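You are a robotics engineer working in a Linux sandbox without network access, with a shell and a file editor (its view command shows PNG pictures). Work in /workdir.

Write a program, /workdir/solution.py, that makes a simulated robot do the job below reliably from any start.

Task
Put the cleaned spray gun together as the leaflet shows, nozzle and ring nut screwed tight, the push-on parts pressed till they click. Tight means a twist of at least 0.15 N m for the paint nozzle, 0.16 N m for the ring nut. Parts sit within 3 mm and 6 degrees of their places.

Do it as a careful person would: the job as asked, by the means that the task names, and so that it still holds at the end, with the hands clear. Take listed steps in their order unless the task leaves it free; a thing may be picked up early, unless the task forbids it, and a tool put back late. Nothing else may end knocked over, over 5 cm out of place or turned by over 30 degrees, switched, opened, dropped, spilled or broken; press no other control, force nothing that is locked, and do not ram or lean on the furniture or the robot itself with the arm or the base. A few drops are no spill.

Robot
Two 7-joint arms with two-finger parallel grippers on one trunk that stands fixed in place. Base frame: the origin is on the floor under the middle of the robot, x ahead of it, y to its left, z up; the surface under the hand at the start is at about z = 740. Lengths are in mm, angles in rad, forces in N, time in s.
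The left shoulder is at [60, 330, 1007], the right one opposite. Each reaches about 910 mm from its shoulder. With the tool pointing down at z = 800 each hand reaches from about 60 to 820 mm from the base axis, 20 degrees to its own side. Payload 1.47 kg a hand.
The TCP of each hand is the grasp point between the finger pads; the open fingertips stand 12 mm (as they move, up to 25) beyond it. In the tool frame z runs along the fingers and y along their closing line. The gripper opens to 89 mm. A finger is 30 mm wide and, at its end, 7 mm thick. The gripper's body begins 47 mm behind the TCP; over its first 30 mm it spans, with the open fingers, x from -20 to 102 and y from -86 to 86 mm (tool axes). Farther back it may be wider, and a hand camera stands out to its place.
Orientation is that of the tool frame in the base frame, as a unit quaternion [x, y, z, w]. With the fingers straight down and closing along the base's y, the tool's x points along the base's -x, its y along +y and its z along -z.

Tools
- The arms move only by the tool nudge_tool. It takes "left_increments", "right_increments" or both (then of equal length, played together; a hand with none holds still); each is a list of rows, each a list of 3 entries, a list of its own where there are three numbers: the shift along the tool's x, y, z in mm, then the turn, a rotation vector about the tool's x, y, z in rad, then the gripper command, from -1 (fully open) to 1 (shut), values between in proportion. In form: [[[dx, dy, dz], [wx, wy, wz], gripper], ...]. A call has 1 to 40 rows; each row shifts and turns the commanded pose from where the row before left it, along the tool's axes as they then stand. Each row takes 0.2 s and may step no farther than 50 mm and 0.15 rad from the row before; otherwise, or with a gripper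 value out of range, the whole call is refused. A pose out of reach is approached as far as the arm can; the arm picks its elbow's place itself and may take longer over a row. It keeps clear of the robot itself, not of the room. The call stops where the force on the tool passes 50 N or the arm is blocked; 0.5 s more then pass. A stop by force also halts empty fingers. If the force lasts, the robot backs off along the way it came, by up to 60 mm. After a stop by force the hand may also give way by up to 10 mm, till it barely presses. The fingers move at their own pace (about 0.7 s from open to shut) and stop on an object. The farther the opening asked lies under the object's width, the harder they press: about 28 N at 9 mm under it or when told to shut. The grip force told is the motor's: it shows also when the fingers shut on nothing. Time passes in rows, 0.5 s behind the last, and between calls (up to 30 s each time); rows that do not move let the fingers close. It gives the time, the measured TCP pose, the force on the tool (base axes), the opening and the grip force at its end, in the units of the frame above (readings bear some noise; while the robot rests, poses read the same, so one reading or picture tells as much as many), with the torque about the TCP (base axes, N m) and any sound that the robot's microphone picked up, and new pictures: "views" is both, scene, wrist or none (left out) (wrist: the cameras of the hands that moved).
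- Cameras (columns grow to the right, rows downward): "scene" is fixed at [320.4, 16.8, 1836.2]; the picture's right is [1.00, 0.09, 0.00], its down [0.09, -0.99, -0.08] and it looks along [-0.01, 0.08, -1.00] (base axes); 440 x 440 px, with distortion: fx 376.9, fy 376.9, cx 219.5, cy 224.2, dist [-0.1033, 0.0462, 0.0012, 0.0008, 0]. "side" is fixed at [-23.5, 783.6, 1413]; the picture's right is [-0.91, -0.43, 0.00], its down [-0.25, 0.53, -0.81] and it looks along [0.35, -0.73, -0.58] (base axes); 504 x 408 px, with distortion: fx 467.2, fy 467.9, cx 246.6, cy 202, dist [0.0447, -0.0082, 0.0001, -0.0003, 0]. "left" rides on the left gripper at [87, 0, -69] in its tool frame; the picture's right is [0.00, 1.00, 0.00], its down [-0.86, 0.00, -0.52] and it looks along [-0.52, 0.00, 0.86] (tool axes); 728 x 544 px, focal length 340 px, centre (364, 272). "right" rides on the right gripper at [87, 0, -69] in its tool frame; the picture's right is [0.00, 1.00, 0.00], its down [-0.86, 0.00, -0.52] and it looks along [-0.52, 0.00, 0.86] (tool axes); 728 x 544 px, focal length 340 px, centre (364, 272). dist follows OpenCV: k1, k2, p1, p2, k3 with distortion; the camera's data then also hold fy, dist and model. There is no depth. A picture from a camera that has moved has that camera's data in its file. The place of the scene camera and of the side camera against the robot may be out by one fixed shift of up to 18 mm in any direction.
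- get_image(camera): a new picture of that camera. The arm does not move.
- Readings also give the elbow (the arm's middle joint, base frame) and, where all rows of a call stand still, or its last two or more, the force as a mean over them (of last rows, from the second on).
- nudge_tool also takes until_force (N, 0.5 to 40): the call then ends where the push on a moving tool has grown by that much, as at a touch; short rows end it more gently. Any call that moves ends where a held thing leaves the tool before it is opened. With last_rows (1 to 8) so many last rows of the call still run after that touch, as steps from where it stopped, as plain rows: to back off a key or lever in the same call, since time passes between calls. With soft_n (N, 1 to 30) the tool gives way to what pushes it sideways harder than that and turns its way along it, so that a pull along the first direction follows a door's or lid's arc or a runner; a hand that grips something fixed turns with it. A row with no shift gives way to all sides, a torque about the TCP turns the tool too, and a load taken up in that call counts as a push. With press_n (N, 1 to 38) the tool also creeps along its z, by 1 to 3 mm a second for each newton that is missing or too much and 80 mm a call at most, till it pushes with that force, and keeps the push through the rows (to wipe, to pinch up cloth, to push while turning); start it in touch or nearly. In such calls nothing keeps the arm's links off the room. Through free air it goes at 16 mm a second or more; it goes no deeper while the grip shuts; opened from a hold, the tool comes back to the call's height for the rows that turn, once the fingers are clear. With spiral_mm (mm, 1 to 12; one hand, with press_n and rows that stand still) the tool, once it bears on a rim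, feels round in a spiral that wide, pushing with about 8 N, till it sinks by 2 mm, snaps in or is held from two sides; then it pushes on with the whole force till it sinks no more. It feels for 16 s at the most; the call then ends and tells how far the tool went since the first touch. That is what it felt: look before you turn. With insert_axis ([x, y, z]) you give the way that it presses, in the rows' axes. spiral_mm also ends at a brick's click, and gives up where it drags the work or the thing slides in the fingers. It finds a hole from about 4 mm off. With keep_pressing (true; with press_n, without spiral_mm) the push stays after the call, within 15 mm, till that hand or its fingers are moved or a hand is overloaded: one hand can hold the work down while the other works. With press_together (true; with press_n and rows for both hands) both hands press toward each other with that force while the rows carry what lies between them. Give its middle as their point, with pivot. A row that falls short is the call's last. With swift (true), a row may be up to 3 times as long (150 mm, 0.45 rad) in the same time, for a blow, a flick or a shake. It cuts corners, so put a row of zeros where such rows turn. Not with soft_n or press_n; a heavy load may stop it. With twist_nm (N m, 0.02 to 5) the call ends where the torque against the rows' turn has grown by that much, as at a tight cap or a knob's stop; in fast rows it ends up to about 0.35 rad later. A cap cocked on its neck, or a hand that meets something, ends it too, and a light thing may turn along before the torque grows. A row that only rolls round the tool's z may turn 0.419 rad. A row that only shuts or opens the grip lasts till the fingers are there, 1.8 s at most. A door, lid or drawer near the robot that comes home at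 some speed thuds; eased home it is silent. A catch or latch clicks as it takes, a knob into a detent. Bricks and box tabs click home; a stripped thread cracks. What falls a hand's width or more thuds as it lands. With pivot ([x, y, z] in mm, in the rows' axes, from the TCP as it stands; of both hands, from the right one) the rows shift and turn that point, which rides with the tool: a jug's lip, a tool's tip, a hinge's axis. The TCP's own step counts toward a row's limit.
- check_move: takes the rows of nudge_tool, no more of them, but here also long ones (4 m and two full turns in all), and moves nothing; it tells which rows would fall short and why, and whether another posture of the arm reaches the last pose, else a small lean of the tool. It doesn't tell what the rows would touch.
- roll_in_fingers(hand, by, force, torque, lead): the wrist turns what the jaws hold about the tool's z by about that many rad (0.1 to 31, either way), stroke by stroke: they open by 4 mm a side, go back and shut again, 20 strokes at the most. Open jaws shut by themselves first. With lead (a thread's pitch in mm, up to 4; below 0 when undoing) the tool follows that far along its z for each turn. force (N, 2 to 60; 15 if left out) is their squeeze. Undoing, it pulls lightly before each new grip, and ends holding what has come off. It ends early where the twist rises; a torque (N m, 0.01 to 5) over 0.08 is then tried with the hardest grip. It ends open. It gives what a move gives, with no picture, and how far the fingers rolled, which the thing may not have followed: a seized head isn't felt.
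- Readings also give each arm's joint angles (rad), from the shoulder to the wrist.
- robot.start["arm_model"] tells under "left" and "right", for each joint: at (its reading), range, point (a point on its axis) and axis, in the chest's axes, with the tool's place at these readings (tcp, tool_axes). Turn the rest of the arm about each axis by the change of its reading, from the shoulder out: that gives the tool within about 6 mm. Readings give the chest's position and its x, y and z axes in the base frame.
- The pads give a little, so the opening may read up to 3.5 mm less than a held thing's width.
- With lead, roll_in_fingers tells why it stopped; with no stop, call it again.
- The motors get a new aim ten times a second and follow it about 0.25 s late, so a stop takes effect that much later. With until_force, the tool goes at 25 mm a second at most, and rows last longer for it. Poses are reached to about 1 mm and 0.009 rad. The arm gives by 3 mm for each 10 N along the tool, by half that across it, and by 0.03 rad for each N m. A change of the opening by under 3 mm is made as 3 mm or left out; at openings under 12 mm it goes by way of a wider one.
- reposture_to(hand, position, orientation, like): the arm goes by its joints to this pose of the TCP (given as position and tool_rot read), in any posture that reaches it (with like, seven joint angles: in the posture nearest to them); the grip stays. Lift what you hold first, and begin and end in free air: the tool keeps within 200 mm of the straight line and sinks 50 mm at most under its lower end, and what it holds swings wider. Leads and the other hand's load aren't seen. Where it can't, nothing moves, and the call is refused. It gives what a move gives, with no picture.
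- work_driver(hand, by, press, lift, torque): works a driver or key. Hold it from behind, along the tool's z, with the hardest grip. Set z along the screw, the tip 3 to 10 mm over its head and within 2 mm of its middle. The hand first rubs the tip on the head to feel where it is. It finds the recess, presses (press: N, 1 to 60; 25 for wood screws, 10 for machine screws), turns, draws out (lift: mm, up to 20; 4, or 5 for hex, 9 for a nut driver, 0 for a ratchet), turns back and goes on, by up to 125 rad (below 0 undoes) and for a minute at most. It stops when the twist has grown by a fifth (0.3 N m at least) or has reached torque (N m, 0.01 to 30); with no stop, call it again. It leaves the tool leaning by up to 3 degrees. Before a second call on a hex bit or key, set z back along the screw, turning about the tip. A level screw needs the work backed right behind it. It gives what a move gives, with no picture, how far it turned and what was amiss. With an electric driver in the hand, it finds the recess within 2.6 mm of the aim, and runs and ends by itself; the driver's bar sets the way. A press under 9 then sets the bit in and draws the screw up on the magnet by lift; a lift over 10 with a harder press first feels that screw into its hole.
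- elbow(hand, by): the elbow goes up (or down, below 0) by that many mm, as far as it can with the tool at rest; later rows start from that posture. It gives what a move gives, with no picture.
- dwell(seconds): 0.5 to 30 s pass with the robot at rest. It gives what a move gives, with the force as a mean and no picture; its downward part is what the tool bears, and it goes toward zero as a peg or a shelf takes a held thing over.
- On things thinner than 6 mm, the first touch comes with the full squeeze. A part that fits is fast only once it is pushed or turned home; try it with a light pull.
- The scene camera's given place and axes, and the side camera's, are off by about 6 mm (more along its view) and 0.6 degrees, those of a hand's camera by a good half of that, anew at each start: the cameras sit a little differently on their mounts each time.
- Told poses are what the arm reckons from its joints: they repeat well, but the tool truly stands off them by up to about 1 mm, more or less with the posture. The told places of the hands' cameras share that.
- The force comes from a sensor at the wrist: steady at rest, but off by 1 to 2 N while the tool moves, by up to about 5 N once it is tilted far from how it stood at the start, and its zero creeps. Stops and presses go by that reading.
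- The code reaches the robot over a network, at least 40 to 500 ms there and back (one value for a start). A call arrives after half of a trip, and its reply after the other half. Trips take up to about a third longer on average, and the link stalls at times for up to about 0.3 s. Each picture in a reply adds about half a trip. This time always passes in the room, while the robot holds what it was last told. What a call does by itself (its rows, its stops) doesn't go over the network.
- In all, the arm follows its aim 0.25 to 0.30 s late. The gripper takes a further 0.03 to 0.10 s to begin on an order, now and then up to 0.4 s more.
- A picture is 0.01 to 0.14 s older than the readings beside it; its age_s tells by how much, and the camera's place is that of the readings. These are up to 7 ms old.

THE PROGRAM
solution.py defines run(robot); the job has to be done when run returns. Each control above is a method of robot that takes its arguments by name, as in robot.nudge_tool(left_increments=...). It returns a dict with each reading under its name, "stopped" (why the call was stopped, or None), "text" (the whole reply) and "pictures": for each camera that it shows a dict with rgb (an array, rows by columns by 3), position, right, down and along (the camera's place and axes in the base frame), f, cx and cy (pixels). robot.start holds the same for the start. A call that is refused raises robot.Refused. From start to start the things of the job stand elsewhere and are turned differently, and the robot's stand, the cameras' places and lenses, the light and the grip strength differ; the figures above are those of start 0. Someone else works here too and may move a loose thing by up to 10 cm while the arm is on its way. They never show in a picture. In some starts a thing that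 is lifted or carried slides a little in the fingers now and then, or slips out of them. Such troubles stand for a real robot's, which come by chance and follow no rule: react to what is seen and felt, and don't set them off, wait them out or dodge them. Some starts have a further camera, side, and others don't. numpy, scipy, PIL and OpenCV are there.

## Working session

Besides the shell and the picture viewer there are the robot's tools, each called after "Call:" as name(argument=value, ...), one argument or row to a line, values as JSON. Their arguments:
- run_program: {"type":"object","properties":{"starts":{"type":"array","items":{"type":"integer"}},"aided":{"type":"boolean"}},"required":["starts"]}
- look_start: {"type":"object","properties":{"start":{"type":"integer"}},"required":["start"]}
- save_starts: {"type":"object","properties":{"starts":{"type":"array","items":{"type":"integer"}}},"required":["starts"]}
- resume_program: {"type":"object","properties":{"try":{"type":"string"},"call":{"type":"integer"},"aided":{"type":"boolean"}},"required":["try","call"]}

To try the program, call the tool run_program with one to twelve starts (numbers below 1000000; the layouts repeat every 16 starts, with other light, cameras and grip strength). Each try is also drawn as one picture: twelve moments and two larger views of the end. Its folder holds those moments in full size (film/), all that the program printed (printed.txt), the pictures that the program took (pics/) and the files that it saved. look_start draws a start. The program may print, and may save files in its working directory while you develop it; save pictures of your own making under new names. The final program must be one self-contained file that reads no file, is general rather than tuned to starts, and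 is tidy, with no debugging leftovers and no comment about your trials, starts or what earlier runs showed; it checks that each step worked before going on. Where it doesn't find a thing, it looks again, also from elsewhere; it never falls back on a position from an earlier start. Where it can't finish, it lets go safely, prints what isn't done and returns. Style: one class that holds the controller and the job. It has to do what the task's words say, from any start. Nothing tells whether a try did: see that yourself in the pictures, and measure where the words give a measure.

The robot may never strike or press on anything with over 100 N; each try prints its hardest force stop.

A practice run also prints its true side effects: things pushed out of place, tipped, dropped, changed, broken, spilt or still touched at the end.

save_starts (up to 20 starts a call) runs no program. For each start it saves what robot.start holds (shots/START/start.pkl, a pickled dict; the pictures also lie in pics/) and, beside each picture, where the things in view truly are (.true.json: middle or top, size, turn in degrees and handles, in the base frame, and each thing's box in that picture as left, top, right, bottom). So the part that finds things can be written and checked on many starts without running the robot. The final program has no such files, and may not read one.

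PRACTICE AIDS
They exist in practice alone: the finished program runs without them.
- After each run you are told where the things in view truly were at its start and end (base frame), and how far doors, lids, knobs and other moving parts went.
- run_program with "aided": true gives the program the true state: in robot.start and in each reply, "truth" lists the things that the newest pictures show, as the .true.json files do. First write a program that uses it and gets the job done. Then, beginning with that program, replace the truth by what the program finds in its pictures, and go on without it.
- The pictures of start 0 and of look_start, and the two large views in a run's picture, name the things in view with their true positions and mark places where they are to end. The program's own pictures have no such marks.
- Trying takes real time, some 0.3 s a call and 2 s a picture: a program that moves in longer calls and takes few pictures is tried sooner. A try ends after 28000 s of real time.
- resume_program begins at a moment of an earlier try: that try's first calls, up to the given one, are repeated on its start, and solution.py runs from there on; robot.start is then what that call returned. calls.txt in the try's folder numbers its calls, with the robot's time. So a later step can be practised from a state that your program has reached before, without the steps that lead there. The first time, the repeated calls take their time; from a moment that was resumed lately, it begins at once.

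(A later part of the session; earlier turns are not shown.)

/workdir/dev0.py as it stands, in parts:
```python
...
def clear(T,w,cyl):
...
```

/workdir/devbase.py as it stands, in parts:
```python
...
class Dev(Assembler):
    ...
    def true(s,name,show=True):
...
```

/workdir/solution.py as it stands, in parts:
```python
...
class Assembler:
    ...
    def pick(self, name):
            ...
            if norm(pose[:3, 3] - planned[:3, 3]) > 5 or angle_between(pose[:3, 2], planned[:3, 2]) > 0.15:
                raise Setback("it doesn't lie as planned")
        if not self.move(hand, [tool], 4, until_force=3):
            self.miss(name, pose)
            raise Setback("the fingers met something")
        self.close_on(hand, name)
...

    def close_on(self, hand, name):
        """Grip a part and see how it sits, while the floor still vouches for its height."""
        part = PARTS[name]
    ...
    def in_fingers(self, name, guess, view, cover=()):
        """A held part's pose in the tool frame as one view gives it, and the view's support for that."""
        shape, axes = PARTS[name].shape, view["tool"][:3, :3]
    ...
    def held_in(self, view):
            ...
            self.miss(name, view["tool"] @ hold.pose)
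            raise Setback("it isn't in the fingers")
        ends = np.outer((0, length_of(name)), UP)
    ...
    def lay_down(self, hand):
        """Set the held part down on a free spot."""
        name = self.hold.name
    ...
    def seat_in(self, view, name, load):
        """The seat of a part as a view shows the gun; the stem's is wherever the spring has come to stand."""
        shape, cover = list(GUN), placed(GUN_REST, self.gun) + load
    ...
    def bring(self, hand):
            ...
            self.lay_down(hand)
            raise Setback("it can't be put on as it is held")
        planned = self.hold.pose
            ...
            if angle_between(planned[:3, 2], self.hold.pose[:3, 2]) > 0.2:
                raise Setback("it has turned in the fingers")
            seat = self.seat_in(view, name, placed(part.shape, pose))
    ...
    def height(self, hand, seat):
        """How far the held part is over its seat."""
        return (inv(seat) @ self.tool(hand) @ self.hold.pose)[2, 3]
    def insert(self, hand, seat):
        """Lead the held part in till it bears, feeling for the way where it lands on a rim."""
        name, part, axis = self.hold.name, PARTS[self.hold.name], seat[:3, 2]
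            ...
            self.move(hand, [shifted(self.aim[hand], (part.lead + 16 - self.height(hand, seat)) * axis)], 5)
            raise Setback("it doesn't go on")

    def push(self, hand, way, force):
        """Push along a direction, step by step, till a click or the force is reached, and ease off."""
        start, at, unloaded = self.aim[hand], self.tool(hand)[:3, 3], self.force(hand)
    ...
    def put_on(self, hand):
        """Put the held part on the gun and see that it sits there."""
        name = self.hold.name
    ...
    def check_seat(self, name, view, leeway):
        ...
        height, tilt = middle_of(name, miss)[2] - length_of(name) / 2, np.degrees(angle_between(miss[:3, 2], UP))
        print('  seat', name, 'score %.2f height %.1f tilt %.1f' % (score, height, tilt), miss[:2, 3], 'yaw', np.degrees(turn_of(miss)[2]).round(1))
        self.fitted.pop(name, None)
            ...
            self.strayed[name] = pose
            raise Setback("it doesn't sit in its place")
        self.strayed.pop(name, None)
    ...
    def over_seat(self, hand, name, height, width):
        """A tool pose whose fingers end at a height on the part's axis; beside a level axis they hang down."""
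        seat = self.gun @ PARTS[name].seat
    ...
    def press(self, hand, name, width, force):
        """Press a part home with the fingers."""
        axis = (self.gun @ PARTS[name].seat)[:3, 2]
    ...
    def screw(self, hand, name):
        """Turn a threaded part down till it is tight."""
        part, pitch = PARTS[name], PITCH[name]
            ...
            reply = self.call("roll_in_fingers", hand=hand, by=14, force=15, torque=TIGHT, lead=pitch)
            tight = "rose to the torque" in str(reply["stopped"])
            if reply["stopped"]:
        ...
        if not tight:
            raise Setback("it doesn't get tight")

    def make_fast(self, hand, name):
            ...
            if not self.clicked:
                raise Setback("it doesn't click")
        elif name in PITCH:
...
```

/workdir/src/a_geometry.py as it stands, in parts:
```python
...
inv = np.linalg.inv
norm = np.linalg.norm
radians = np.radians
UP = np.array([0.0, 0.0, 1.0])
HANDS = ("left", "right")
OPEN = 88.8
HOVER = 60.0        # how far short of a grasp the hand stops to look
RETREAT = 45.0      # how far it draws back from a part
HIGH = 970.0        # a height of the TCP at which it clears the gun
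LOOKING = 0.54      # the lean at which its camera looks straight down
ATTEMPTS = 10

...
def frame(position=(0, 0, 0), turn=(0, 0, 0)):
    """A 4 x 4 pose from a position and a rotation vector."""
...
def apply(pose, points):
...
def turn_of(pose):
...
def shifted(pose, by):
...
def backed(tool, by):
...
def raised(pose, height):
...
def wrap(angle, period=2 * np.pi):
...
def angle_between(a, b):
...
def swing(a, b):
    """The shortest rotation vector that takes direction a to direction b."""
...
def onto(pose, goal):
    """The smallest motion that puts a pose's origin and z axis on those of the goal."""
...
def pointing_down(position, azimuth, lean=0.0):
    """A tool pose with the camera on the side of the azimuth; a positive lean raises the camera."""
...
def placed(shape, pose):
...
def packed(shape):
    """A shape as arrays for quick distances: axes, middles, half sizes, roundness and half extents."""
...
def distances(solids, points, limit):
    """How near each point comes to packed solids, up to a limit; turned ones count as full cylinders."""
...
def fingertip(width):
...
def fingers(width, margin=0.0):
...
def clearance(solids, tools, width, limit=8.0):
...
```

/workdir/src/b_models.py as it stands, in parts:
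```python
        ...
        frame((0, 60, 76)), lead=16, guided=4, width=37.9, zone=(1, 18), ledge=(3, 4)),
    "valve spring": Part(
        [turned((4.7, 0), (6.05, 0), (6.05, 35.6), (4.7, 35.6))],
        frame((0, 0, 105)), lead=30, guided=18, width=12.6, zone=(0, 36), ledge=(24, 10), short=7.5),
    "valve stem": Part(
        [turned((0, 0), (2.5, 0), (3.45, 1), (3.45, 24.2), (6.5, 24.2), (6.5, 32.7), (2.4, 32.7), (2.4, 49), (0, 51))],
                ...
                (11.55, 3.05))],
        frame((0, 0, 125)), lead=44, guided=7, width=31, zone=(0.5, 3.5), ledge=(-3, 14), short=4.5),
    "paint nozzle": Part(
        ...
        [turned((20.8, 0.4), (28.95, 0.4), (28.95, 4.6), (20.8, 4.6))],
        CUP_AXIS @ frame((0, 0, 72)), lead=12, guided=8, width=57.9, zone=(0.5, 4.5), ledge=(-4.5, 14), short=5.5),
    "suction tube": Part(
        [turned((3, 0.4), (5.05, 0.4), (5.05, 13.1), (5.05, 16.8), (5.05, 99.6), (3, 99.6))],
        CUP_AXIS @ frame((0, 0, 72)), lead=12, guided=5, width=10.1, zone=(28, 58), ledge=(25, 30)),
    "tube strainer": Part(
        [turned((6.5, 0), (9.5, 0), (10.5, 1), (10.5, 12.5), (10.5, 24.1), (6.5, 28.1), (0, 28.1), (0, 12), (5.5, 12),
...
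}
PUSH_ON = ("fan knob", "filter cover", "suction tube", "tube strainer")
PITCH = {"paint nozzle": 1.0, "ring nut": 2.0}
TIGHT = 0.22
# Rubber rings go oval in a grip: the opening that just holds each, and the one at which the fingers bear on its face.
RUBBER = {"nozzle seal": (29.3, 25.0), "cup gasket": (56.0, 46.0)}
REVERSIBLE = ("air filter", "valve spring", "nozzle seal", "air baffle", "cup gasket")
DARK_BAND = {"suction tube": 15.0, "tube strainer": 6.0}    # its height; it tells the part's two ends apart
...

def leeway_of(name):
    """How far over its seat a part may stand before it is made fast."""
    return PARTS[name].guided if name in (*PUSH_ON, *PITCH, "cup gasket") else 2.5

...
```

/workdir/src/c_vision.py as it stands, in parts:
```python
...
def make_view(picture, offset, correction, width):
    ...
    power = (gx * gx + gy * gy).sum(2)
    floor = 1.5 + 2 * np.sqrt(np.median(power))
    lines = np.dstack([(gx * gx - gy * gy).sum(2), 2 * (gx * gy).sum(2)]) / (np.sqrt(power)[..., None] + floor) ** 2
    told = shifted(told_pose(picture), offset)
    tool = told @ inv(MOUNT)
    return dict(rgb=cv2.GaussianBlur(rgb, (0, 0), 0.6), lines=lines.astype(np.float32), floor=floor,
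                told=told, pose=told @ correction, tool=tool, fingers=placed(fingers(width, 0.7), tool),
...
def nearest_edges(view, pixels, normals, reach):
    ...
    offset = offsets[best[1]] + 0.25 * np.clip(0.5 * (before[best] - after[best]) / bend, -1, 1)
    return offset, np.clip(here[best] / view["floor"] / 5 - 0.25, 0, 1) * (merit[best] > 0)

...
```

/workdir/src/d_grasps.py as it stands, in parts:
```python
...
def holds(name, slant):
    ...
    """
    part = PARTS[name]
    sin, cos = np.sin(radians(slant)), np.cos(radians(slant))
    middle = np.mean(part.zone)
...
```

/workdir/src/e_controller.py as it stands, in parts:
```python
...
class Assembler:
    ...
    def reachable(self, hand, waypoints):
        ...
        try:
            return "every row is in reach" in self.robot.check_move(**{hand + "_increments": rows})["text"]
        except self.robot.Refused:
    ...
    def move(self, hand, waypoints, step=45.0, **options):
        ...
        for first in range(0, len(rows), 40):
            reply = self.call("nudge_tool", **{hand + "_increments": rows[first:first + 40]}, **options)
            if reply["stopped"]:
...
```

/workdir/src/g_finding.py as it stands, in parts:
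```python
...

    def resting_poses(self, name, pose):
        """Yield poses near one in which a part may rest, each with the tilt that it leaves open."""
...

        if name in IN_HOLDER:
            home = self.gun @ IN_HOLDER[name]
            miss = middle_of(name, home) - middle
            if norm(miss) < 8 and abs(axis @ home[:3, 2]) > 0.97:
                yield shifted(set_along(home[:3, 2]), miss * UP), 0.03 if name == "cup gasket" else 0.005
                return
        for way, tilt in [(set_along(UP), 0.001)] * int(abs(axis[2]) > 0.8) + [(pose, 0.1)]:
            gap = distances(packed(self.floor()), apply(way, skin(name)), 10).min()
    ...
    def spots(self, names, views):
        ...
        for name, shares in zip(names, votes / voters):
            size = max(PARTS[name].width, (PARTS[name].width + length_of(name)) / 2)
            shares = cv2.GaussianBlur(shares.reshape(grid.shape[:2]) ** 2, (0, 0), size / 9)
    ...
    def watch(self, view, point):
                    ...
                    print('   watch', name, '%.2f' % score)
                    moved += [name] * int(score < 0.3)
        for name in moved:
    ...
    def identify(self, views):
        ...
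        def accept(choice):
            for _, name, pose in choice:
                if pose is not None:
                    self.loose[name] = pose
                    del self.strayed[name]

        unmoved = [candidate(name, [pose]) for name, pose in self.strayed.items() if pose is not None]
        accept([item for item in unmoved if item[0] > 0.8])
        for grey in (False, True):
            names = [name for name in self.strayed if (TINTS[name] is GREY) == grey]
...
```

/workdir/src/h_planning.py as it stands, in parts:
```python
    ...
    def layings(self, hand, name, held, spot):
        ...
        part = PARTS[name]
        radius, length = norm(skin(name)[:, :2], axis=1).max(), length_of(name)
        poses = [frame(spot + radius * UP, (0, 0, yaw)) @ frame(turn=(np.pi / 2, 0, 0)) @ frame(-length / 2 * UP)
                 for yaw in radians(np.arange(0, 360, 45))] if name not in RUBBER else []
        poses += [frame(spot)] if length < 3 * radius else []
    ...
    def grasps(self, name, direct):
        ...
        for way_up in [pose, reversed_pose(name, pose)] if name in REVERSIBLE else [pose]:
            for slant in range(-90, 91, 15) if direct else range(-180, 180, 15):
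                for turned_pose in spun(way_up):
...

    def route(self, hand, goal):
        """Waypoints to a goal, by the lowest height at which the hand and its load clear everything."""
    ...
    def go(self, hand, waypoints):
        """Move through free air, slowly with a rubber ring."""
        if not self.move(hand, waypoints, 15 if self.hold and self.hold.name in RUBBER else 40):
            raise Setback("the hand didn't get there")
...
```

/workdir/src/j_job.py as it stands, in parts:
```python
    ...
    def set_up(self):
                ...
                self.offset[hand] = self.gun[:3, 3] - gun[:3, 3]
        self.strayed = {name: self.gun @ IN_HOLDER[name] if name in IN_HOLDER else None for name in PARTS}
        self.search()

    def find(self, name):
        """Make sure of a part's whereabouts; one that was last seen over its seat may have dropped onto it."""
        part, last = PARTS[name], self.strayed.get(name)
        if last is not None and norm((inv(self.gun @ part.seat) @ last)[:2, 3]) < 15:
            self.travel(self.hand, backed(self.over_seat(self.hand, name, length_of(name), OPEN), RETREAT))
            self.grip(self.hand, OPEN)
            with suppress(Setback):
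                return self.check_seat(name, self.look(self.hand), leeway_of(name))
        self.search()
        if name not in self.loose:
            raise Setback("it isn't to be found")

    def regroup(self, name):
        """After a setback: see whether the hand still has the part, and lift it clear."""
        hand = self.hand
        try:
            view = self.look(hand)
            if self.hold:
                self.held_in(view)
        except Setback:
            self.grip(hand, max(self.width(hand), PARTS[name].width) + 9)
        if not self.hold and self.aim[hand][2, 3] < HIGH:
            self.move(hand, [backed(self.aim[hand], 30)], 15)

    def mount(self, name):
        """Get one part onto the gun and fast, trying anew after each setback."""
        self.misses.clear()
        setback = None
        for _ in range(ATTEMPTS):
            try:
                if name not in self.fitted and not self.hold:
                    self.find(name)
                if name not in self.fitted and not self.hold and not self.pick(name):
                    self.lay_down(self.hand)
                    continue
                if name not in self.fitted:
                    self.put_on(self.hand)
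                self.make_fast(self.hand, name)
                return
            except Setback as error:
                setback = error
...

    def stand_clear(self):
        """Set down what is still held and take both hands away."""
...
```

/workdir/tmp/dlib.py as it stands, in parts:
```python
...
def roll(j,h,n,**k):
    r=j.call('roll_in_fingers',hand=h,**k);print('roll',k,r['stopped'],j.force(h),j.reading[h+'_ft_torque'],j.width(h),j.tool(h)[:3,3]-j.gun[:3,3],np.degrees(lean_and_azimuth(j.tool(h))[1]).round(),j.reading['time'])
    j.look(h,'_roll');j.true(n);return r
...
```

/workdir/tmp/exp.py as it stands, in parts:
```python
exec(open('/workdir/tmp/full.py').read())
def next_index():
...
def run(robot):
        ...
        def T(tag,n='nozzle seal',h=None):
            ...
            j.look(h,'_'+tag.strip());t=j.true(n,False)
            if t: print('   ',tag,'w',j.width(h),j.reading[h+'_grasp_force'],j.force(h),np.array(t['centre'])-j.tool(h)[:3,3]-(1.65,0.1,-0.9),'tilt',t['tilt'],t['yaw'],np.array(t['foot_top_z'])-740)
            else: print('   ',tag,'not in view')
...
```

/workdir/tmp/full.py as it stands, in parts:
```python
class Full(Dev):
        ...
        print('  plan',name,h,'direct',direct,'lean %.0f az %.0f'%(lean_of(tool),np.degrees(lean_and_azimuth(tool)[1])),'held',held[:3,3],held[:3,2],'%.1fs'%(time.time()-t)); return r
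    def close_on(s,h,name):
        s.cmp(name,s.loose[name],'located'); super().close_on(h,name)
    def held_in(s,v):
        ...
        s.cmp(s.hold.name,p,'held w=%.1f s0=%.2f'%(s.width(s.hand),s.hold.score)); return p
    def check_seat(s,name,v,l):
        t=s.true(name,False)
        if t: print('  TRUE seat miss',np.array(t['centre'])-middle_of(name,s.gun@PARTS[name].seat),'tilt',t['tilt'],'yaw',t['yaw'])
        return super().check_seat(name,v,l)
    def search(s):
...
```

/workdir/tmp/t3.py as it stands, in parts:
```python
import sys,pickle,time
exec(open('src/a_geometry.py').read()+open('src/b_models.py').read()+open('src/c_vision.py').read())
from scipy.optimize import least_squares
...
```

```bash
cd /workdir; cp -r src src_bak2; python3 - <<'E'
import re
def sub(f,a,b,n=1):
    s=open(f).read(); assert s.count(a)>=1,(f,a); open(f,'w').write(s.replace(a,b) if n==0 else s.replace(a,b,n))
# vision floor
sub('src/c_vision.py',"    floor = 1.5 + 2 * np.sqrt(np.median(power))\n    lines = np.dstack([(gx * gx - gy * gy).sum(2), 2 * (gx * gy).sum(2)]) / (np.sqrt(power)[..., None] + floor) ** 2\n",
"    floor = 0.1 + 2 * np.sqrt(np.percentile(power, 25)) + 0.02 * norm(cv2.GaussianBlur(rgb, (0, 0), 2), axis=2)\n    lines = np.dstack([(gx * gx - gy * gy).sum(2), 2 * (gx * gy).sum(2)]) / (np.sqrt(power) + floor)[..., None] ** 2\n")
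sub('src/c_vision.py','lines=lines.astype(np.float32), floor=floor,','lines=np.float32(lines), floor=np.float32(floor),')
sub('src/c_vision.py','np.clip(here[best] / view["floor"] / 5 - 0.25, 0, 1) * (merit[best] > 0)','np.clip(here[best] / sample(view["floor"], pixels) / 5 - 0.25, 0, 1) * (merit[best] > 0)')
# models
sub('src/b_models.py','frame((0, 0, 125)), lead=44, guided=7, width=31, zone=(0.5, 3.5), ledge=(-3, 14), short=4.5),','frame((0, 0, 125)), lead=10, guided=7, width=31, zone=(0.5, 3.5), ledge=(-3, 14), short=3),')
sub('src/b_models.py','lead=12, guided=8, width=57.9, zone=(0.5, 4.5), ledge=(-4.5, 14), short=5.5),','lead=12, guided=9.5, width=4.2, zone=(0.5, 4.5), ledge=(-4.5, 14), short=7.5),')
sub('src/b_models.py','''PUSH_ON = ("fan knob", "filter cover", "suction tube", "tube strainer")
''','''SEAL, GASKET = "nozzle seal", "cup gasket"
# The opening with which the fingers bear on each part that is pressed home.
PUSH_ON = {"fan knob": 0, "filter cover": 0, SEAL: 24.5, GASKET: 46, "suction tube": 0, "tube strainer": 0}
''')
sub('src/b_models.py','''# Rubber rings go oval in a grip: the opening that just holds each, and the one at which the fingers bear on its face.
RUBBER = {"nozzle seal": (29.3, 25.0), "cup gasket": (56.0, 46.0)}
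''','''SQUASHED = 16.5     # the seal's width in a firm grip
PINCH = frame((0, 2.5, fingertip(4.2) + 25.5), (np.pi / 2, 0, 0))    # the gasket, held by the faces of its wall
''')
sub('src/b_models.py','if name in (*PUSH_ON, *PITCH, "cup gasket") else','if name in PUSH_ON or name in PITCH else')
sub('src/b_models.py','''def leeway_of(name):''','''def radius_of(name):
    return norm(skin(name)[:, :2], axis=1).max()


def leeway_of(name):''')
sub('src/g_finding.py','size = max(PARTS[name].width, (PARTS[name].width + length_of(name)) / 2)','size = radius_of(name) + max(radius_of(name), length_of(name) / 2)')
sub('src/g_finding.py','moved += [name] * int(score < 0.3)','moved += [name] * int(score < 0.26)')
sub('src/d_grasps.py','''    part = PARTS[name]
    sin, cos''','''    if name == GASKET:
        return PINCH[None], np.ones(1), np.ones(1, bool)
    part = PARTS[name]
    sin, cos''')
sub('src/h_planning.py','radius, length = norm(skin(name)[:, :2], axis=1).max(), length_of(name)','radius, length = radius_of(name), length_of(name)')
sub('src/h_planning.py','if name not in RUBBER else []','if name not in (SEAL, GASKET) else []')
sub('src/h_planning.py','for slant in range(-90, 91, 15) if direct else range(-180, 180, 15):','for slant in [0] if name == GASKET else range(-90, 91, 15) if direct else range(-180, 180, 15):')
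sub('src/h_planning.py','''        """Move through free air, slowly with a rubber ring."""
        if not self.move(hand, waypoints, 15 if self.hold and self.hold.name in RUBBER else 40):''','''        """Move through free air."""
        if not self.move(hand, waypoints, 40):''')
sub('src/h_planning.py','''    def route(self''','''    def from_above(self, hands, name, point, width, azimuths=radians(np.arange(0, 360, 15))):
        """The cost, hand and pose of the handiest upright tool whose fingers end at a point."""
        solids, floor = packed(self.obstacles(name)), packed(self.floor())
        options = []
        for azimuth in azimuths:
            tool = pointing_down(point + fingertip(width) * UP, azimuth)
            cost = min(crowding(clearance(solids, [shifted(tool, 3 * UP)], width)), 99)
            cost += 99 * (clearance(floor, [shifted(tool, UP)], width) < 0)
            options += [(cost + self.awkwardness(hand, tool), hand, tool) for hand in hands]
        return min(options, key=lambda option: option[0])

    def route(self''')
E
cat > src/i_handling.py <<'E'

    # ------------------------------------------------------------ taking and holding

    def approach(self, hand, name, tool, width):
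        """Come up to a grasp, looking at the part on the way; gives the grasp as the part really lies."""
        pose = planned = self.loose[name]
        views = [self.overlook(hand, middle_of(name, pose))]
        self.watch(views[0], pose[:3, 3])
        self.grip(hand, width)
        for back in (HOVER, 25):
            self.go(hand, self.route(hand, backed(tool, back)) if back == HOVER else [backed(tool, back)])
            views.append(self.look(hand))
            self.watch(views[-1], pose[:3, 3])
            self.loose[name] = self.locate(name, pose, views)[0]
            tool, pose = onto(pose, self.loose[name]) @ tool, self.loose[name]
            if norm(pose[:3, 3] - planned[:3, 3]) > 5 or angle_between(pose[:3, 2], planned[:3, 2]) > 0.15:
                raise Setback("it doesn't lie as planned")
        return tool

    def reach_round(self, hand, name, tool):
        if not self.move(hand, [tool], 4, until_force=3):
            self.miss(name, self.loose[name])
            raise Setback("the fingers met something")

    def pick(self, name):
        """Take a loose part, and lay it down another way if it can't be put on as it lies."""
        hand, tool, held, direct = self.plan_pick(name)
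        self.loose[name] = tool @ held
        self.reach_round(hand, name, self.approach(hand, name, tool, PARTS[name].width + 10))
        self.grip(hand, PARTS[name].width - 3)
        self.close_on(hand, name, 0)
        self.go(hand, [shifted(self.aim[hand], max(40, PARTS[name].lead) * UP)])
        self.held_in(self.look(hand))
        if not direct:
            self.lay_down(hand)

    def close_on(self, hand, name, width):
        """Grip a part and see how it sits, while the floor still vouches for its height."""
        part = PARTS[name]
        expected = inv(self.tool(hand)) @ self.loose[name]
        self.grip(hand, width)
        view = self.look(hand)
        middle, axis = apply(expected, np.mean(part.zone) * UP) * (1, 0, 1), expected[:3, 2]
        expected = frame(middle, swing(axis, axis * ((0, 1, 0) if name == GASKET else (1, 0, 1)))) @ frame(
            turn=turn_of(expected)) @ frame(-np.mean(part.zone) * UP)
        cover = self.cover(name)
        pose = fit(part.shape, view["tool"] @ expected, [view], (1, 0.5, 0.05, 0.005, 0.005, 0.02), cover,
                   axes=view["tool"][:3, :3])
        pose = inv(view["tool"]) @ pose
        self.hold = Hold(name, pose, *self.in_fingers(name, pose, view, cover))
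        del self.loose[name]
        self.check_grip()

    def check_grip(self):
        """Give the held part up if it has left the fingers."""
        if self.width(self.hand) < 2.5 or self.reading[self.hand + "_grasp_force"] < 2:
            hold, self.hold = self.hold, None
            self.miss(hold.name, self.tool(self.hand) @ hold.pose)
            raise Setback("it isn't in the fingers")

    def in_fingers(self, name, guess, view, cover=()):
        """A held part's pose in the tool frame as one view gives it, and the view's support for that."""
        shape, axes = PARTS[name].shape, view["tool"][:3, :3]
        leeway = 2, 0.5, 2, 0.1 if name == SEAL else 0.01, 0.15, 0.1 if name == "air cap" else 0.02
        starts = view["tool"] @ guess, slide(shape, view["tool"] @ guess, view, 10, axes[:, 0], cover)[0]
        fits = [fit(shape, start, [view], leeway, cover, (5, 4, 3, 2, 1.5, 1.5), axes, starts[0]) for start in starts]
        return max(((inv(view["tool"]) @ pose, support(shape, pose, [view], cover)[0]) for pose in fits),
                   key=lambda item: item[1])

    def held_in(self, view):
        """Where the held part is; follows it if the view shows that it has slid in the fingers."""
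        self.check_grip()
        hold = self.hold
        name, part, cover = hold.name, PARTS[hold.name], self.cover(hold.name)
        stayed = support(part.shape, view["tool"] @ hold.seen, [view], cover)[0]
        seen, score = self.in_fingers(name, hold.seen, view, cover)
        if score < min(0.3, 0.7 * hold.score):
            grip = apply(hold.seen, np.mean(part.zone) * UP)
            guesses = [frame(grip + (x, 0, z), (0, turn, 0)) @ frame(-grip) @ hold.seen
                       for x in (-8, 0, 8) for z in (-8, 0, 8) for turn in radians(np.arange(-75, 76, 15))]
            slid = [slide(part.shape, view["tool"] @ guess, view, 14, view["tool"][:3, 0], cover) for guess in guesses]
            fits = [self.in_fingers(name, inv(view["tool"]) @ pose, view, cover)
                    for pose, _ in sorted(slid, key=lambda item: -item[1])[:4]]
            seen, score = max(fits + [(seen, score + 0.1)], key=lambda item: item[1])
        print('   track stayed %.2f score %.2f' % (stayed, score))
        if score > stayed + 0.06:
            self.hold = Hold(name, seen @ inv(hold.seen) @ hold.pose, seen, hold.score)
        return view["tool"] @ self.hold.pose

    def let_go(self, hand):
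        """Open the fingers and draw back."""
        name, pose = self.hold.name, self.tool(hand) @ self.hold.pose
        self.grip(hand, max(PARTS[name].width, self.width(hand)) + (7 if name == GASKET else 9))
        self.hold, self.strayed[name] = None, pose
        self.move(hand, [backed(self.aim[hand], RETREAT)], 15)

    def lay_down(self, hand):
        """Set the held part down on a free spot."""
        name = self.hold.name
        spot = self.free_spot(name)
        ways = (tool for _, tool in islice(self.layings(hand, name, self.hold.pose, spot), 12)
                if self.reachable(hand, self.route(hand, tool)))
        tool = next(ways, frame(spot + 30 * UP) @ frame(turn=turn_of(self.aim[hand])))
        self.travel(hand, shifted(tool, 25 * UP))
        pose = self.held_in(self.look(hand))
        gap = min(apply(pose, skin(name))[:, 2].min() - spot[2], 60)
        self.move(hand, [shifted(self.aim[hand], -(gap + 15) * UP)], 1.5, until_force=3)
        self.let_go(hand)

    # ------------------------------------------------------------ putting on

    def seat_in(self, view, name, load):
        """The seat of a part as a view shows the gun; the stem's is wherever the spring has come to stand."""
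        shape, cover = list(GUN), placed(GUN_REST, self.gun) + load
        for other, pose in self.fitted.items():
            if other == "suction tube":
                shape += placed(PARTS[other].shape, PARTS[other].seat)
            else:
                cover += placed(PARTS[other].shape, pose)
        gun = fit(shape, self.gun, [view], (1, 1, 0.2, 0.002, 0.002, 0.002), cover, (4, 3, 2, 1.5))
        seat = gun @ PARTS[name].seat
        if name == "valve stem":
            top = apply(self.fitted["valve spring"], length_of("valve spring") * UP)
            seat = shifted(seat, (top - self.gun[:3, 3]) * (1, 1, 0))
        return seat

    def bring(self, hand):
        """Carry the held part to its seat's axis."""
        name, part = self.hold.name, PARTS[self.hold.name]
        axis = (self.gun @ part.seat)[:3, 2]
        for _, tool in islice(self.seatings(hand, name, self.hold.pose), 12):
            goal = shifted(tool, (part.lead + 16 - part.short) * axis)
            if self.reachable(hand, self.route(hand, goal) + [tool]):
                return self.travel(hand, goal)
        self.lay_down(hand)
        raise Setback("it can't be put on as it is held")

    def line_up(self, hand):
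        """Set the held part square to its seat and just clear of the gun; gives the seat."""
        name, part, planned = self.hold.name, PARTS[self.hold.name], self.hold.pose
        for _ in range(5):
            view = self.look(hand)
            pose = self.held_in(view)
            if angle_between(planned[:3, 2], self.hold.pose[:3, 2]) > 0.2 and name != SEAL:
                raise Setback("it has turned in the fingers")
            seat = self.seat_in(view, name, placed(part.shape, pose))
            goal = seat @ frame((0, 0, part.lead + 4))
            correction = onto(pose, goal)
            if name == "air cap":
                yaw = wrap(turn_of(inv(goal) @ correction @ pose)[2], np.pi)
                correction = goal @ frame(turn=-yaw * UP) @ inv(goal) @ correction
            self.go(hand, [correction @ self.aim[hand]])
            if norm(goal[:3, 3] - pose[:3, 3]) < 1.0:
                break
        return seat

    def height(self, hand, seat):
        """How far the held part is over its seat."""
        return (inv(seat) @ self.tool(hand) @ self.hold.pose)[2, 3]

    def insert(self, hand, seat):
        """Lead the held part in till it bears, feeling for the way where it lands on a rim."""
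        name, part, axis = self.hold.name, PARTS[self.hold.name], seat[:3, 2]
        self.move(hand, [shifted(self.aim[hand], (part.short - 2 - self.height(hand, seat)) * axis)], 1.0, until_force=2.5)
        self.held_in(self.look(hand))
        if self.height(hand, seat) > part.guided and name != GASKET:
            self.call("nudge_tool", **{hand + "_increments": self.rows(hand, [np.eye(4)] * 3)}, press_n=10,
                      spiral_mm=3, insert_axis=(-axis @ self.aim[hand][:3, :3]).tolist())
            self.held_in(self.look(hand))
        print('   inserted to %.1f of' % self.height(hand, seat), part.guided, self.force(hand))
        if self.height(hand, seat) > part.guided:
            self.move(hand, [shifted(self.aim[hand], (part.lead + 12 - self.height(hand, seat)) * axis)], 5)
            raise Setback("it doesn't go on")

    def push(self, hand, way, force):
        """Push along a direction, step by step, till a click or the force is reached, and ease off."""
        start, at, unloaded = self.aim[hand], self.tool(hand)[:3, 3], self.force(hand)
        gone = 0.0
        for _ in range(25):
            if self.clicked or (unloaded - self.force(hand)) @ way > force or gone > 9 or not self.shift(hand, 1.3 * way):
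                break
            gone = (self.tool(hand)[:3, 3] - at) @ way
        print('   pushed %.1f' % gone, self.force(hand), self.clicked)
        self.move(hand, [shifted(start, (gone - 0.5) * way)], 5)

    def put_on(self, hand):
        """Put the held part on the gun and see that it sits there."""
        name = self.hold.name
        self.clicked = False
        if name != SEAL:
            self.bring(hand)
        seat = self.line_up(hand)
        self.insert(hand, seat)
        if name in ("suction tube", "tube strainer"):
            self.push(hand, -seat[:3, 2], 26)
        self.let_go(hand)
        self.check_seat(hand, name, leeway_of(name))

    def on_seat(self, name, views):
        """The pose on or askew over its seat in which the views show a part best, their support, and the seat."""
        part, cover = PARTS[name], self.cover(name)
        seat = self.seat_in(views[0], name, placed(part.shape, self.gun @ part.seat))
        play = 1.5 if name in SLACK else 0.4
        guesses = [(frame((0, 0, height)), (play, play, 3, 0.04, 0.04, 0.1)) for height in np.arange(0, part.guided + 6, 3.0)]
        if name == SEAL:
            guesses += [(frame((0, 0, 5.5), yaw * UP) @ frame((0.3, 0, 0), (0, 0.42, 0)), (1.5, 1.5, 2, 0.1, 0.1, 0.01))
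                        for yaw in radians(np.arange(0, 360, 30))]
        fits = [fit(part.shape, seat @ guess, views, leeway, cover, axes=seat[:3, :3]) for guess, leeway in guesses]
        scores = [support(part.shape, pose, views, cover)[0] - 0.003 * (inv(seat) @ pose)[2, 3] for pose in fits]
        return fits[np.argmax(scores)], max(scores), seat

    def check_seat(self, hand, name, leeway):
        """See that a part is on its seat, or no more than the leeway over it; in doubt, look from two more sides."""
        views = [self.look(hand)]
        while True:
            pose, score, seat = self.on_seat(name, views)
            miss = inv(seat) @ pose
            height, tilt = middle_of(name, miss)[2] - length_of(name) / 2, np.degrees(angle_between(miss[:3, 2], UP))
            print('  seat', name, 'score %.2f height %.1f tilt %.1f' % (score, height, tilt), miss[:2, 3], 'yaw', np.degrees(turn_of(miss)[2]).round(1))
            sits = -2.5 < height < leeway and tilt < (16 if name == SEAL and leeway > 3 else 8 if name in SLACK else 5)
            if len(views) > 1 or sits and score > 0.42:
                break
            views += self.views_round(hand, middle_of(name, seat))
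        self.fitted.pop(name, None)
        self.strayed.pop(name, None)
        if score > 0.3 and sits:
            self.fitted[name] = pose
            return
        (self.loose if score > 0.36 else self.strayed)[name] = pose
        raise Setback("it doesn't sit in its place")

    def views_round(self, hand, point):
        """Two slanting views of a point on the gun, from either side."""
        views = []
        for azimuth in self.bearing(hand, pointing_down(point, 0)) + radians([-65, 65]):
            tool = pointing_down(point, azimuth) @ frame((0, 0, -70))
            self.travel(hand, raised(tool, self.gun[2, 3] + 215))
            self.grip(hand, OPEN)
            views.append(self.look(hand))
        return views

    # ------------------------------------------------------------ the seal
    # A grip squashes it flat unless something stands in its hole, and then it keeps its shape.

    def pick_seal(self):
        """Take the seal on from where it is: from its peg to the bench, from there to the stem, then to its seat."""
        pose = self.loose[SEAL]
        if self.over_its_seat(SEAL, pose):
            return self.straighten_seal(pose)
        middle = middle_of(SEAL, pose)
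        floor = middle - distances(packed(self.floor()), middle[None], 30)[0] * UP
        cost, hand, tool = self.from_above(HANDS, SEAL, floor, 41)
        if cost < 50 and abs(pose[2, 2]) > 0.98 and middle[2] - floor[2] > 1 and not self.in_holder(SEAL, pose):
            self.thread_seal(hand, tool)
        else:
            self.free_seal(pose)

    def free_seal(self, pose):
        """Move the seal to a level place near by, in a grip too light to squash it."""
        middle, axis = middle_of(SEAL, pose), pose[:3, 2] * np.sign(pose[2, 2])
        slope = axis if axis[2] < 0.98 else self.gun[:3, 0]
        _, hand, tool = self.from_above(HANDS, SEAL, middle - 3.5 * UP, 39, np.arctan2(slope[1], slope[0]) + (0, np.pi))
        self.approach(hand, SEAL, tool, 39)
        tool = shifted(tool, middle_of(SEAL, self.loose[SEAL]) - middle)
        solids, floor = packed(self.obstacles(SEAL) + placed(HOLDERS + SCREWS, self.gun)), packed(self.floor())
        circle = np.array([(np.cos(a), np.sin(a), 0) for a in radians(np.arange(0, 360, 20))])
        options = []
        for step in np.vstack([42 * circle, 65 * circle]):
            heights = 40 - distances(floor, (middle + step) * (1, 1, 0) + 22 * circle + (self.gun[2, 3] + 40) * UP, 45)
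            goal = shifted(tool, step + (self.gun[2, 3] + heights.max() + 5 - middle[2]) * UP)
            room = clearance(solids, [goal, shifted(tool, step / 2 + 12 * UP)], 41)
            options.append((min(crowding(room), 50) + 5 * np.ptp(heights) + norm(step) / 15, len(options), goal))
        goal = min(options)[2]
        self.move(hand, [tool], 4, until_force=3)
        asked = 31.0
        for _ in range(8):
            self.grip(hand, asked)
            force = self.reading[hand + "_grasp_force"]
            if 0.25 < force < 1.5:
                break
            asked += 0.25 if force > 1 else -0.3
            self.grip(hand, 37)
        lifted = shifted(self.aim[hand], 6 * UP)
        if self.move(hand, [lifted], 2):
            self.move(hand, [raised(goal, lifted[2, 3]), goal], 12)
        self.strayed[SEAL] = shifted(self.loose.pop(SEAL), self.tool(hand)[:3, 3] - tool[:3, 3])
        self.grip(hand, 39)
        self.move(hand, [backed(self.aim[hand], RETREAT)], 15)

    def thread_seal(self, hand, tool):
        """Take the seal off the bench in a firm grip, and let it go round the tip of the stem."""
        middle = middle_of(SEAL, self.loose[SEAL])
        self.approach(hand, SEAL, tool, 41)
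        tool = shifted(tool, middle_of(SEAL, self.loose[SEAL]) - middle)
        self.move(hand, [shifted(tool, 4 * UP)], 4, until_force=3)
        self.move(hand, [shifted(self.aim[hand], -7 * UP)], 0.6, until_force=2)
        self.look(hand)
        print('   touched', self.aim[hand][2, 3] - tool[2, 3], self.force(hand))
        self.move(hand, [shifted(self.aim[hand], (fingertip(SQUASHED) - fingertip(41) + 0.2) * UP)])
        self.grip(hand, SQUASHED - 2.5)
        held = frame((0, 0, fingertip(SQUASHED)), (np.pi, 0, 0))
        self.hold = Hold(SEAL, held, held, 0.0)
        del self.loose[SEAL]
        self.move(hand, [shifted(self.aim[hand], 10 * UP)], 2)
        self.check_grip()
        tip = apply(self.fitted["valve stem"], length_of("valve stem") * UP)
        tool = self.from_above([hand], SEAL, tip - 2.5 * UP, SQUASHED)[2]
        self.travel(hand, shifted(tool, 15 * UP))
        self.check_grip()
        self.move(hand, [tool], 3)
        self.let_go(hand)

    def straighten_seal(self, pose):
        """Take the seal where it hangs askew on the thread, and lift it free."""
        low_side = np.cross(np.cross(UP, pose[:3, 2]), UP)
        across = np.cross(pose[:3, 2], low_side) / norm(np.cross(pose[:3, 2], low_side))
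        tools = [np.eye(4), np.eye(4)]
        for tool, side in zip(tools, (1, -1)):
            tool[:3, :3] = np.transpose([np.cross(-side * across, pose[:3, 2]), side * across, -pose[:3, 2]])
            tool[:3, 3] = (middle_of(SEAL, pose) + (fingertip(31) - 4.5) * pose[:3, 2]
                           - 8 * np.cross(across, pose[:3, 2]))
        hand = self.hand
        tool = min(tools, key=lambda tool: self.awkwardness(hand, tool))
        self.grip(hand, 40)
        self.travel(hand, shifted(tool, 50 * UP))
        self.move(hand, [shifted(tool, 12 * UP)], 10)
        self.reach_round(hand, SEAL, tool)
        self.close_on(hand, SEAL, 26.5)
        self.move(hand, [shifted(self.aim[hand], 11 * UP + 1.5 * low_side / norm(low_side))], 2)

    # ------------------------------------------------------------ making fast

    def over_seat(self, hand, name, height, width):
        """A tool pose whose fingers end at a height on the part's axis; beside a level axis they hang down."""
        seat = self.gun @ PARTS[name].seat
        point, axis = apply(seat, height * UP), seat[:3, 2]
        if axis[2] < 0.5:
            return pointing_down(point + 15 * axis + (fingertip(width) - 7) * UP, np.arctan2(axis[1], axis[0]))
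        return self.from_above([hand], name, point, width)[2]

    def press(self, hand, name):
        """Press a part home with the fingers."""
        axis, width = (self.gun @ PARTS[name].seat)[:3, 2], PUSH_ON[name]
        tool = self.over_seat(hand, name, length_of(name) + PARTS[name].guided + 3, width)
        self.grip(hand, width)
        self.travel(hand, tool)
        self.look(hand)
        self.move(hand, [tool, shifted(tool, -(PARTS[name].guided + 5) * axis)], 1.0, until_force=2.5)
        self.push(hand, -axis, 32)
        self.move(hand, [shifted(self.aim[hand], 6 * axis)], 5)
        self.move(hand, [backed(self.aim[hand], RETREAT)], 15)
        self.grip(hand, max(width, PARTS[name].width + 9))

    def screw(self, hand, name):
        """Turn a threaded part down till it is tight."""
        part, pitch = PARTS[name], PITCH[name]
        height = (inv(self.gun @ part.seat) @ self.fitted[name])[2, 3]
        tool = self.over_seat(hand, name, height + max(part.ledge[0], 1.5), part.width + 14)
        tool = shifted(tool, (fingertip(part.width) - fingertip(part.width + 14)) * UP)
        self.grip(hand, part.width + 14)
        self.travel(hand, backed(tool, RETREAT))
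        seat = self.seat_in(self.look(hand), name, [])
        self.go(hand, [shifted(tool, seat[:3, 3] - (self.gun @ part.seat)[:3, 3])])
        tight = False
        for _ in range(3):
            reply = self.call("roll_in_fingers", hand=hand, by=14, force=15, torque=TIGHT, lead=pitch)
            tight = "rose to the torque" in str(reply["stopped"])
            if reply["stopped"]:
                break
        self.look(hand)
        self.opening[hand] = part.width + 14
        self.move(hand, [backed(self.aim[hand], RETREAT)], 15)
        if not tight:
            raise Setback("it doesn't get tight")

    def make_fast(self, hand, name):
        """Click or screw a part home, as its kind asks."""
        if name in PUSH_ON:
            if not self.clicked:
                self.press(hand, name)
            if not self.clicked and name != SEAL:
                raise Setback("it doesn't click")
        elif name in PITCH:
            self.screw(hand, name)
        else:
            return
        self.check_seat(hand, name, 2.0)
E
python3 - <<'E'
def sub(f,a,b,n=1):
    s=open(f).read(); assert s.count(a)>=1,(f,a); open(f,'w').write(s.replace(a,b) if n==0 else s.replace(a,b,n))
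sub('/workdir/src/b_models.py','REVERSIBLE = (','SLACK = ("air filter", "valve spring", "valve stem")      # these have play in their seats\nREVERSIBLE = (')
f='/workdir/src/j_job.py';s=open(f).read()
a=s.index('    def find(self');b=s.index('    def stand_clear')
s=s[:a]+'''    def find(self, name):
        """Make sure of a part's whereabouts; one that was last seen over its seat may have dropped onto it."""
        last = self.strayed.get(name)
        if last is not None and self.over_its_seat(name, last):
            self.travel(self.hand, backed(self.over_seat(self.hand, name, length_of(name), OPEN), RETREAT + 10))
            self.grip(self.hand, OPEN)
            with suppress(Setback):
                self.check_seat(self.hand, name, leeway_of(name))
        self.search()
        if name in self.strayed:
            raise Setback("it isn't to be found")

    def regroup(self, name):
        """After a setback: see whether the hand still has the part, and lift it clear."""
        hand = self.hand
        try:
            view = self.look(hand)
            if self.hold:
                self.check_grip() if name == SEAL else self.held_in(view)
        except Setback:
            self.grip(hand, max(self.width(hand), PARTS[name].width) + 9)
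        if not self.hold and self.aim[hand][2, 3] < HIGH:
            self.move(hand, [backed(self.aim[hand], 30)], 15)

    def mount(self, name):
        """Get one part onto the gun and fast, each time taking the step that its state asks for."""
        self.misses.clear()
        setback = "it takes too many steps"
        for _ in range(STEPS):
            try:
                if name in self.fitted:
                    return self.make_fast(self.hand, name)
                if self.hold:
                    self.put_on(self.hand)
                elif self.strayed:
                    self.find(name)
                elif name == SEAL:
                    self.pick_seal()
                else:
                    self.pick(name)
            except Setback as error:
                setback = error
                print('SETBACK', name, error)
                self.regroup(name)
        raise Setback(f"{name}: {setback}")

'''+s[b:]
open(f,'w').write(s)
sub('/workdir/src/a_geometry.py','ATTEMPTS = 10','STEPS = 24          # the most that one part is given')
sub('/workdir/src/g_finding.py','''    def resting_poses(''','''    def in_holder(self, name, pose):
        if name not in IN_HOLDER:
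            return False
        home = self.gun @ IN_HOLDER[name]
        return norm(middle_of(name, home) - middle_of(name, pose)) < 8 and abs(pose[:3, 2] @ home[:3, 2]) > 0.97

    def over_its_seat(self, name, pose):
        x, y, height = apply(inv(self.gun @ PARTS[name].seat), middle_of(name, pose))
        return np.hypot(x, y) < 15 and height > -5

    def resting_poses(''')
sub('/workdir/src/g_finding.py','''        if name in IN_HOLDER:
            home = self.gun @ IN_HOLDER[name]
            miss = middle_of(name, home) - middle
            if norm(miss) < 8 and abs(axis @ home[:3, 2]) > 0.97:
                yield shifted(set_along(home[:3, 2]), miss * UP), 0.03 if name == "cup gasket" else 0.005
                return
''','''        if self.in_holder(name, pose):
            home = self.gun @ IN_HOLDER[name]
            level = shifted(set_along(home[:3, 2]), (middle_of(name, home) - middle) * UP)
            yield level, 0.03 if name == GASKET else 0.005
            return
''')
sub('/workdir/src/g_finding.py','''        unmoved = [candidate(name, [pose]) for name, pose in self.strayed.items() if pose is not None]
''','''        unmoved = [candidate(name, [pose]) for name, pose in self.strayed.items() if pose is not None]
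        unmoved += [candidate(name, [self.gun @ pose]) for name, pose in IN_HOLDER.items() if name in self.strayed]
''')
sub('/workdir/src/g_finding.py','''            for _, name, pose in choice:
                if pose is not None:
                    self.loose[name] = pose
                    del self.strayed[name]
''','''            for _, name, pose in sorted(choice, key=lambda item: item[0]):
                if pose is not None:
                    self.loose[name] = pose
                    self.strayed.pop(name, None)
''')
sub('/workdir/src/j_job.py','self.strayed = {name: self.gun @ IN_HOLDER[name] if name in IN_HOLDER else None for name in PARTS}','self.strayed = dict.fromkeys(PARTS)')
f='/workdir/tmp/full.py';s=open(f).read()
s=s.replace("def close_on(s,h,name):\n        s.cmp(name,s.loose[name],'located'); super().close_on(h,name)","def close_on(s,h,name,w):\n        s.cmp(name,s.loose[name],'located'); super().close_on(h,name,w); s.cmp(name,s.tool(h)@s.hold.pose,'gripped w=%.1f s0=%.2f'%(s.width(h),s.hold.score))")
s=s.replace("""    def check_seat(s,name,v,l):
        t=s.true(name,False)""","""    def on_seat(s,name,v):
        t=s.true(name,False)""").replace("return super().check_seat(name,v,l)","return super().on_seat(name,v)")
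open(f,'w').write(s)
E
cat > tmp/r.py <<'E'
exec(open('/workdir/tmp/full.py').read())
RESUME=['/workdir/runs/027_start3/my/ck_seal.ck','nozzle']
E
python3 build.py tmp/r.py; cat lg
```

```text
1830 lines
#!/bin/bash
sed -e 's/stopped in row \([0-9]*\).*changed by as much.*got/STOP\1/' -e 's/; the commanded pose[^[]*//' runs/$1*/log.txt | cut -c1-${2:-220}
```

Call:
resume_program(
  try="027_start3",
  call=334,
  aided=true,
)

```text
start 3: the program ran to its end; ended at 1084 s after 581 calls; force stops 0; side effects: none; picture: runs/039_start3/film.png
truly, at the start (base frame, mm): valve spring middle [473.0, 211.0, 764.0], turned 81.0 degrees; valve stem middle [476.0, 99.0, 772.0], turned 140.0 degrees; nozzle seal middle [325.0, 240.0, 757.0], turned -90.0 degrees; air baffle middle [362.0, 13.0, 746.0], turned -118.0 degrees; air cap middle [646.0, 278.0, 761.0], turned 146.0 degrees; air filter middle [561.0, 201.0, 767.0], turned 96.0 degrees; paint nozzle middle [514.0, 323.0, 754.0], turned 43.0 degrees; ring nut middle [420.0, 153.0, 760.0], turned -85.0 degrees; filter cover middle [331.0, 357.0, 750.0], turned 12.0 degrees; fan knob middle [534.0, -13.0, 748.0], turned 62.0 degrees; cup gasket middle [523.0, -317.0, 775.0], turned -180.0 degrees; suction tube middle [414.0, -310.0, 763.0], turned 0.0 degrees; tube strainer middle [331.0, -314.0, 764.0], turned 180.0 degrees; flow cup middle [510.0, 460.0, 781.0], turned -90.0 degrees; paint sieve middle [410.0, 460.0, 762.0], turned -90.0 degrees; bubble level middle [330.0, 460.0, 759.0], turned -90.0 degrees
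truly, at the end (base frame, mm): valve spring middle [474.0, -40.0, 863.0], turned 48.0 degrees; valve stem middle [475.0, -40.0, 882.0], turned 155.0 degrees; nozzle seal middle [325.0, 240.0, 757.0], turned -90.0 degrees; air baffle middle [362.0, 13.0, 746.0], turned -118.0 degrees; paint nozzle middle [514.0, 323.0, 754.0], turned 43.0 degrees; ring nut middle [420.0, 153.0, 760.0], turned -85.0 degrees; filter cover middle [475.0, 20.0, 827.0], turned -45.0 degrees; fan knob middle [419.0, -40.0, 819.0], turned -162.0 degrees; cup gasket middle [523.0, -317.0, 775.0], turned -180.0 degrees; suction tube middle [414.0, -310.0, 763.0], turned 0.0 degrees; tube strainer middle [331.0, -314.0, 764.0], turned 180.0 degrees; leaflet middle [747.0, -39.0, 873.0], turned -84.0 degrees
SETBACK filter cover it doesn't click
SETBACK filter cover it doesn't click
SETBACK filter cover it doesn't click
SETBACK filter cover it doesn't click
SETBACK filter cover it doesn't click
SETBACK filter cover it doesn't click
SETBACK filter cover it doesn't click
SETBACK filter cover it doesn't click
SETBACK filter cover it doesn't click
SETBACK filter cover it doesn't click
SETBACK filter cover it doesn't click
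SETBACK filter cover it doesn't click
SETBACK filter cover it doesn't click
SETBACK filter cover it doesn't click
SETBACK filter cover it doesn't click
SETBACK filter cover it doesn't click
SETBACK filter cover it doesn't click
SETBACK filter cover it doesn't click
SETBACK filter cover it doesn't click
SETBACK filter cover it doesn't click
SETBACK filter cover it doesn't click
SETBACK filter cover it doesn't click
SETBACK filter cover it doesn't click
SETBACK filter cover it doesn't click
Traceback (most recent call last):
END t=1084 real=235
```

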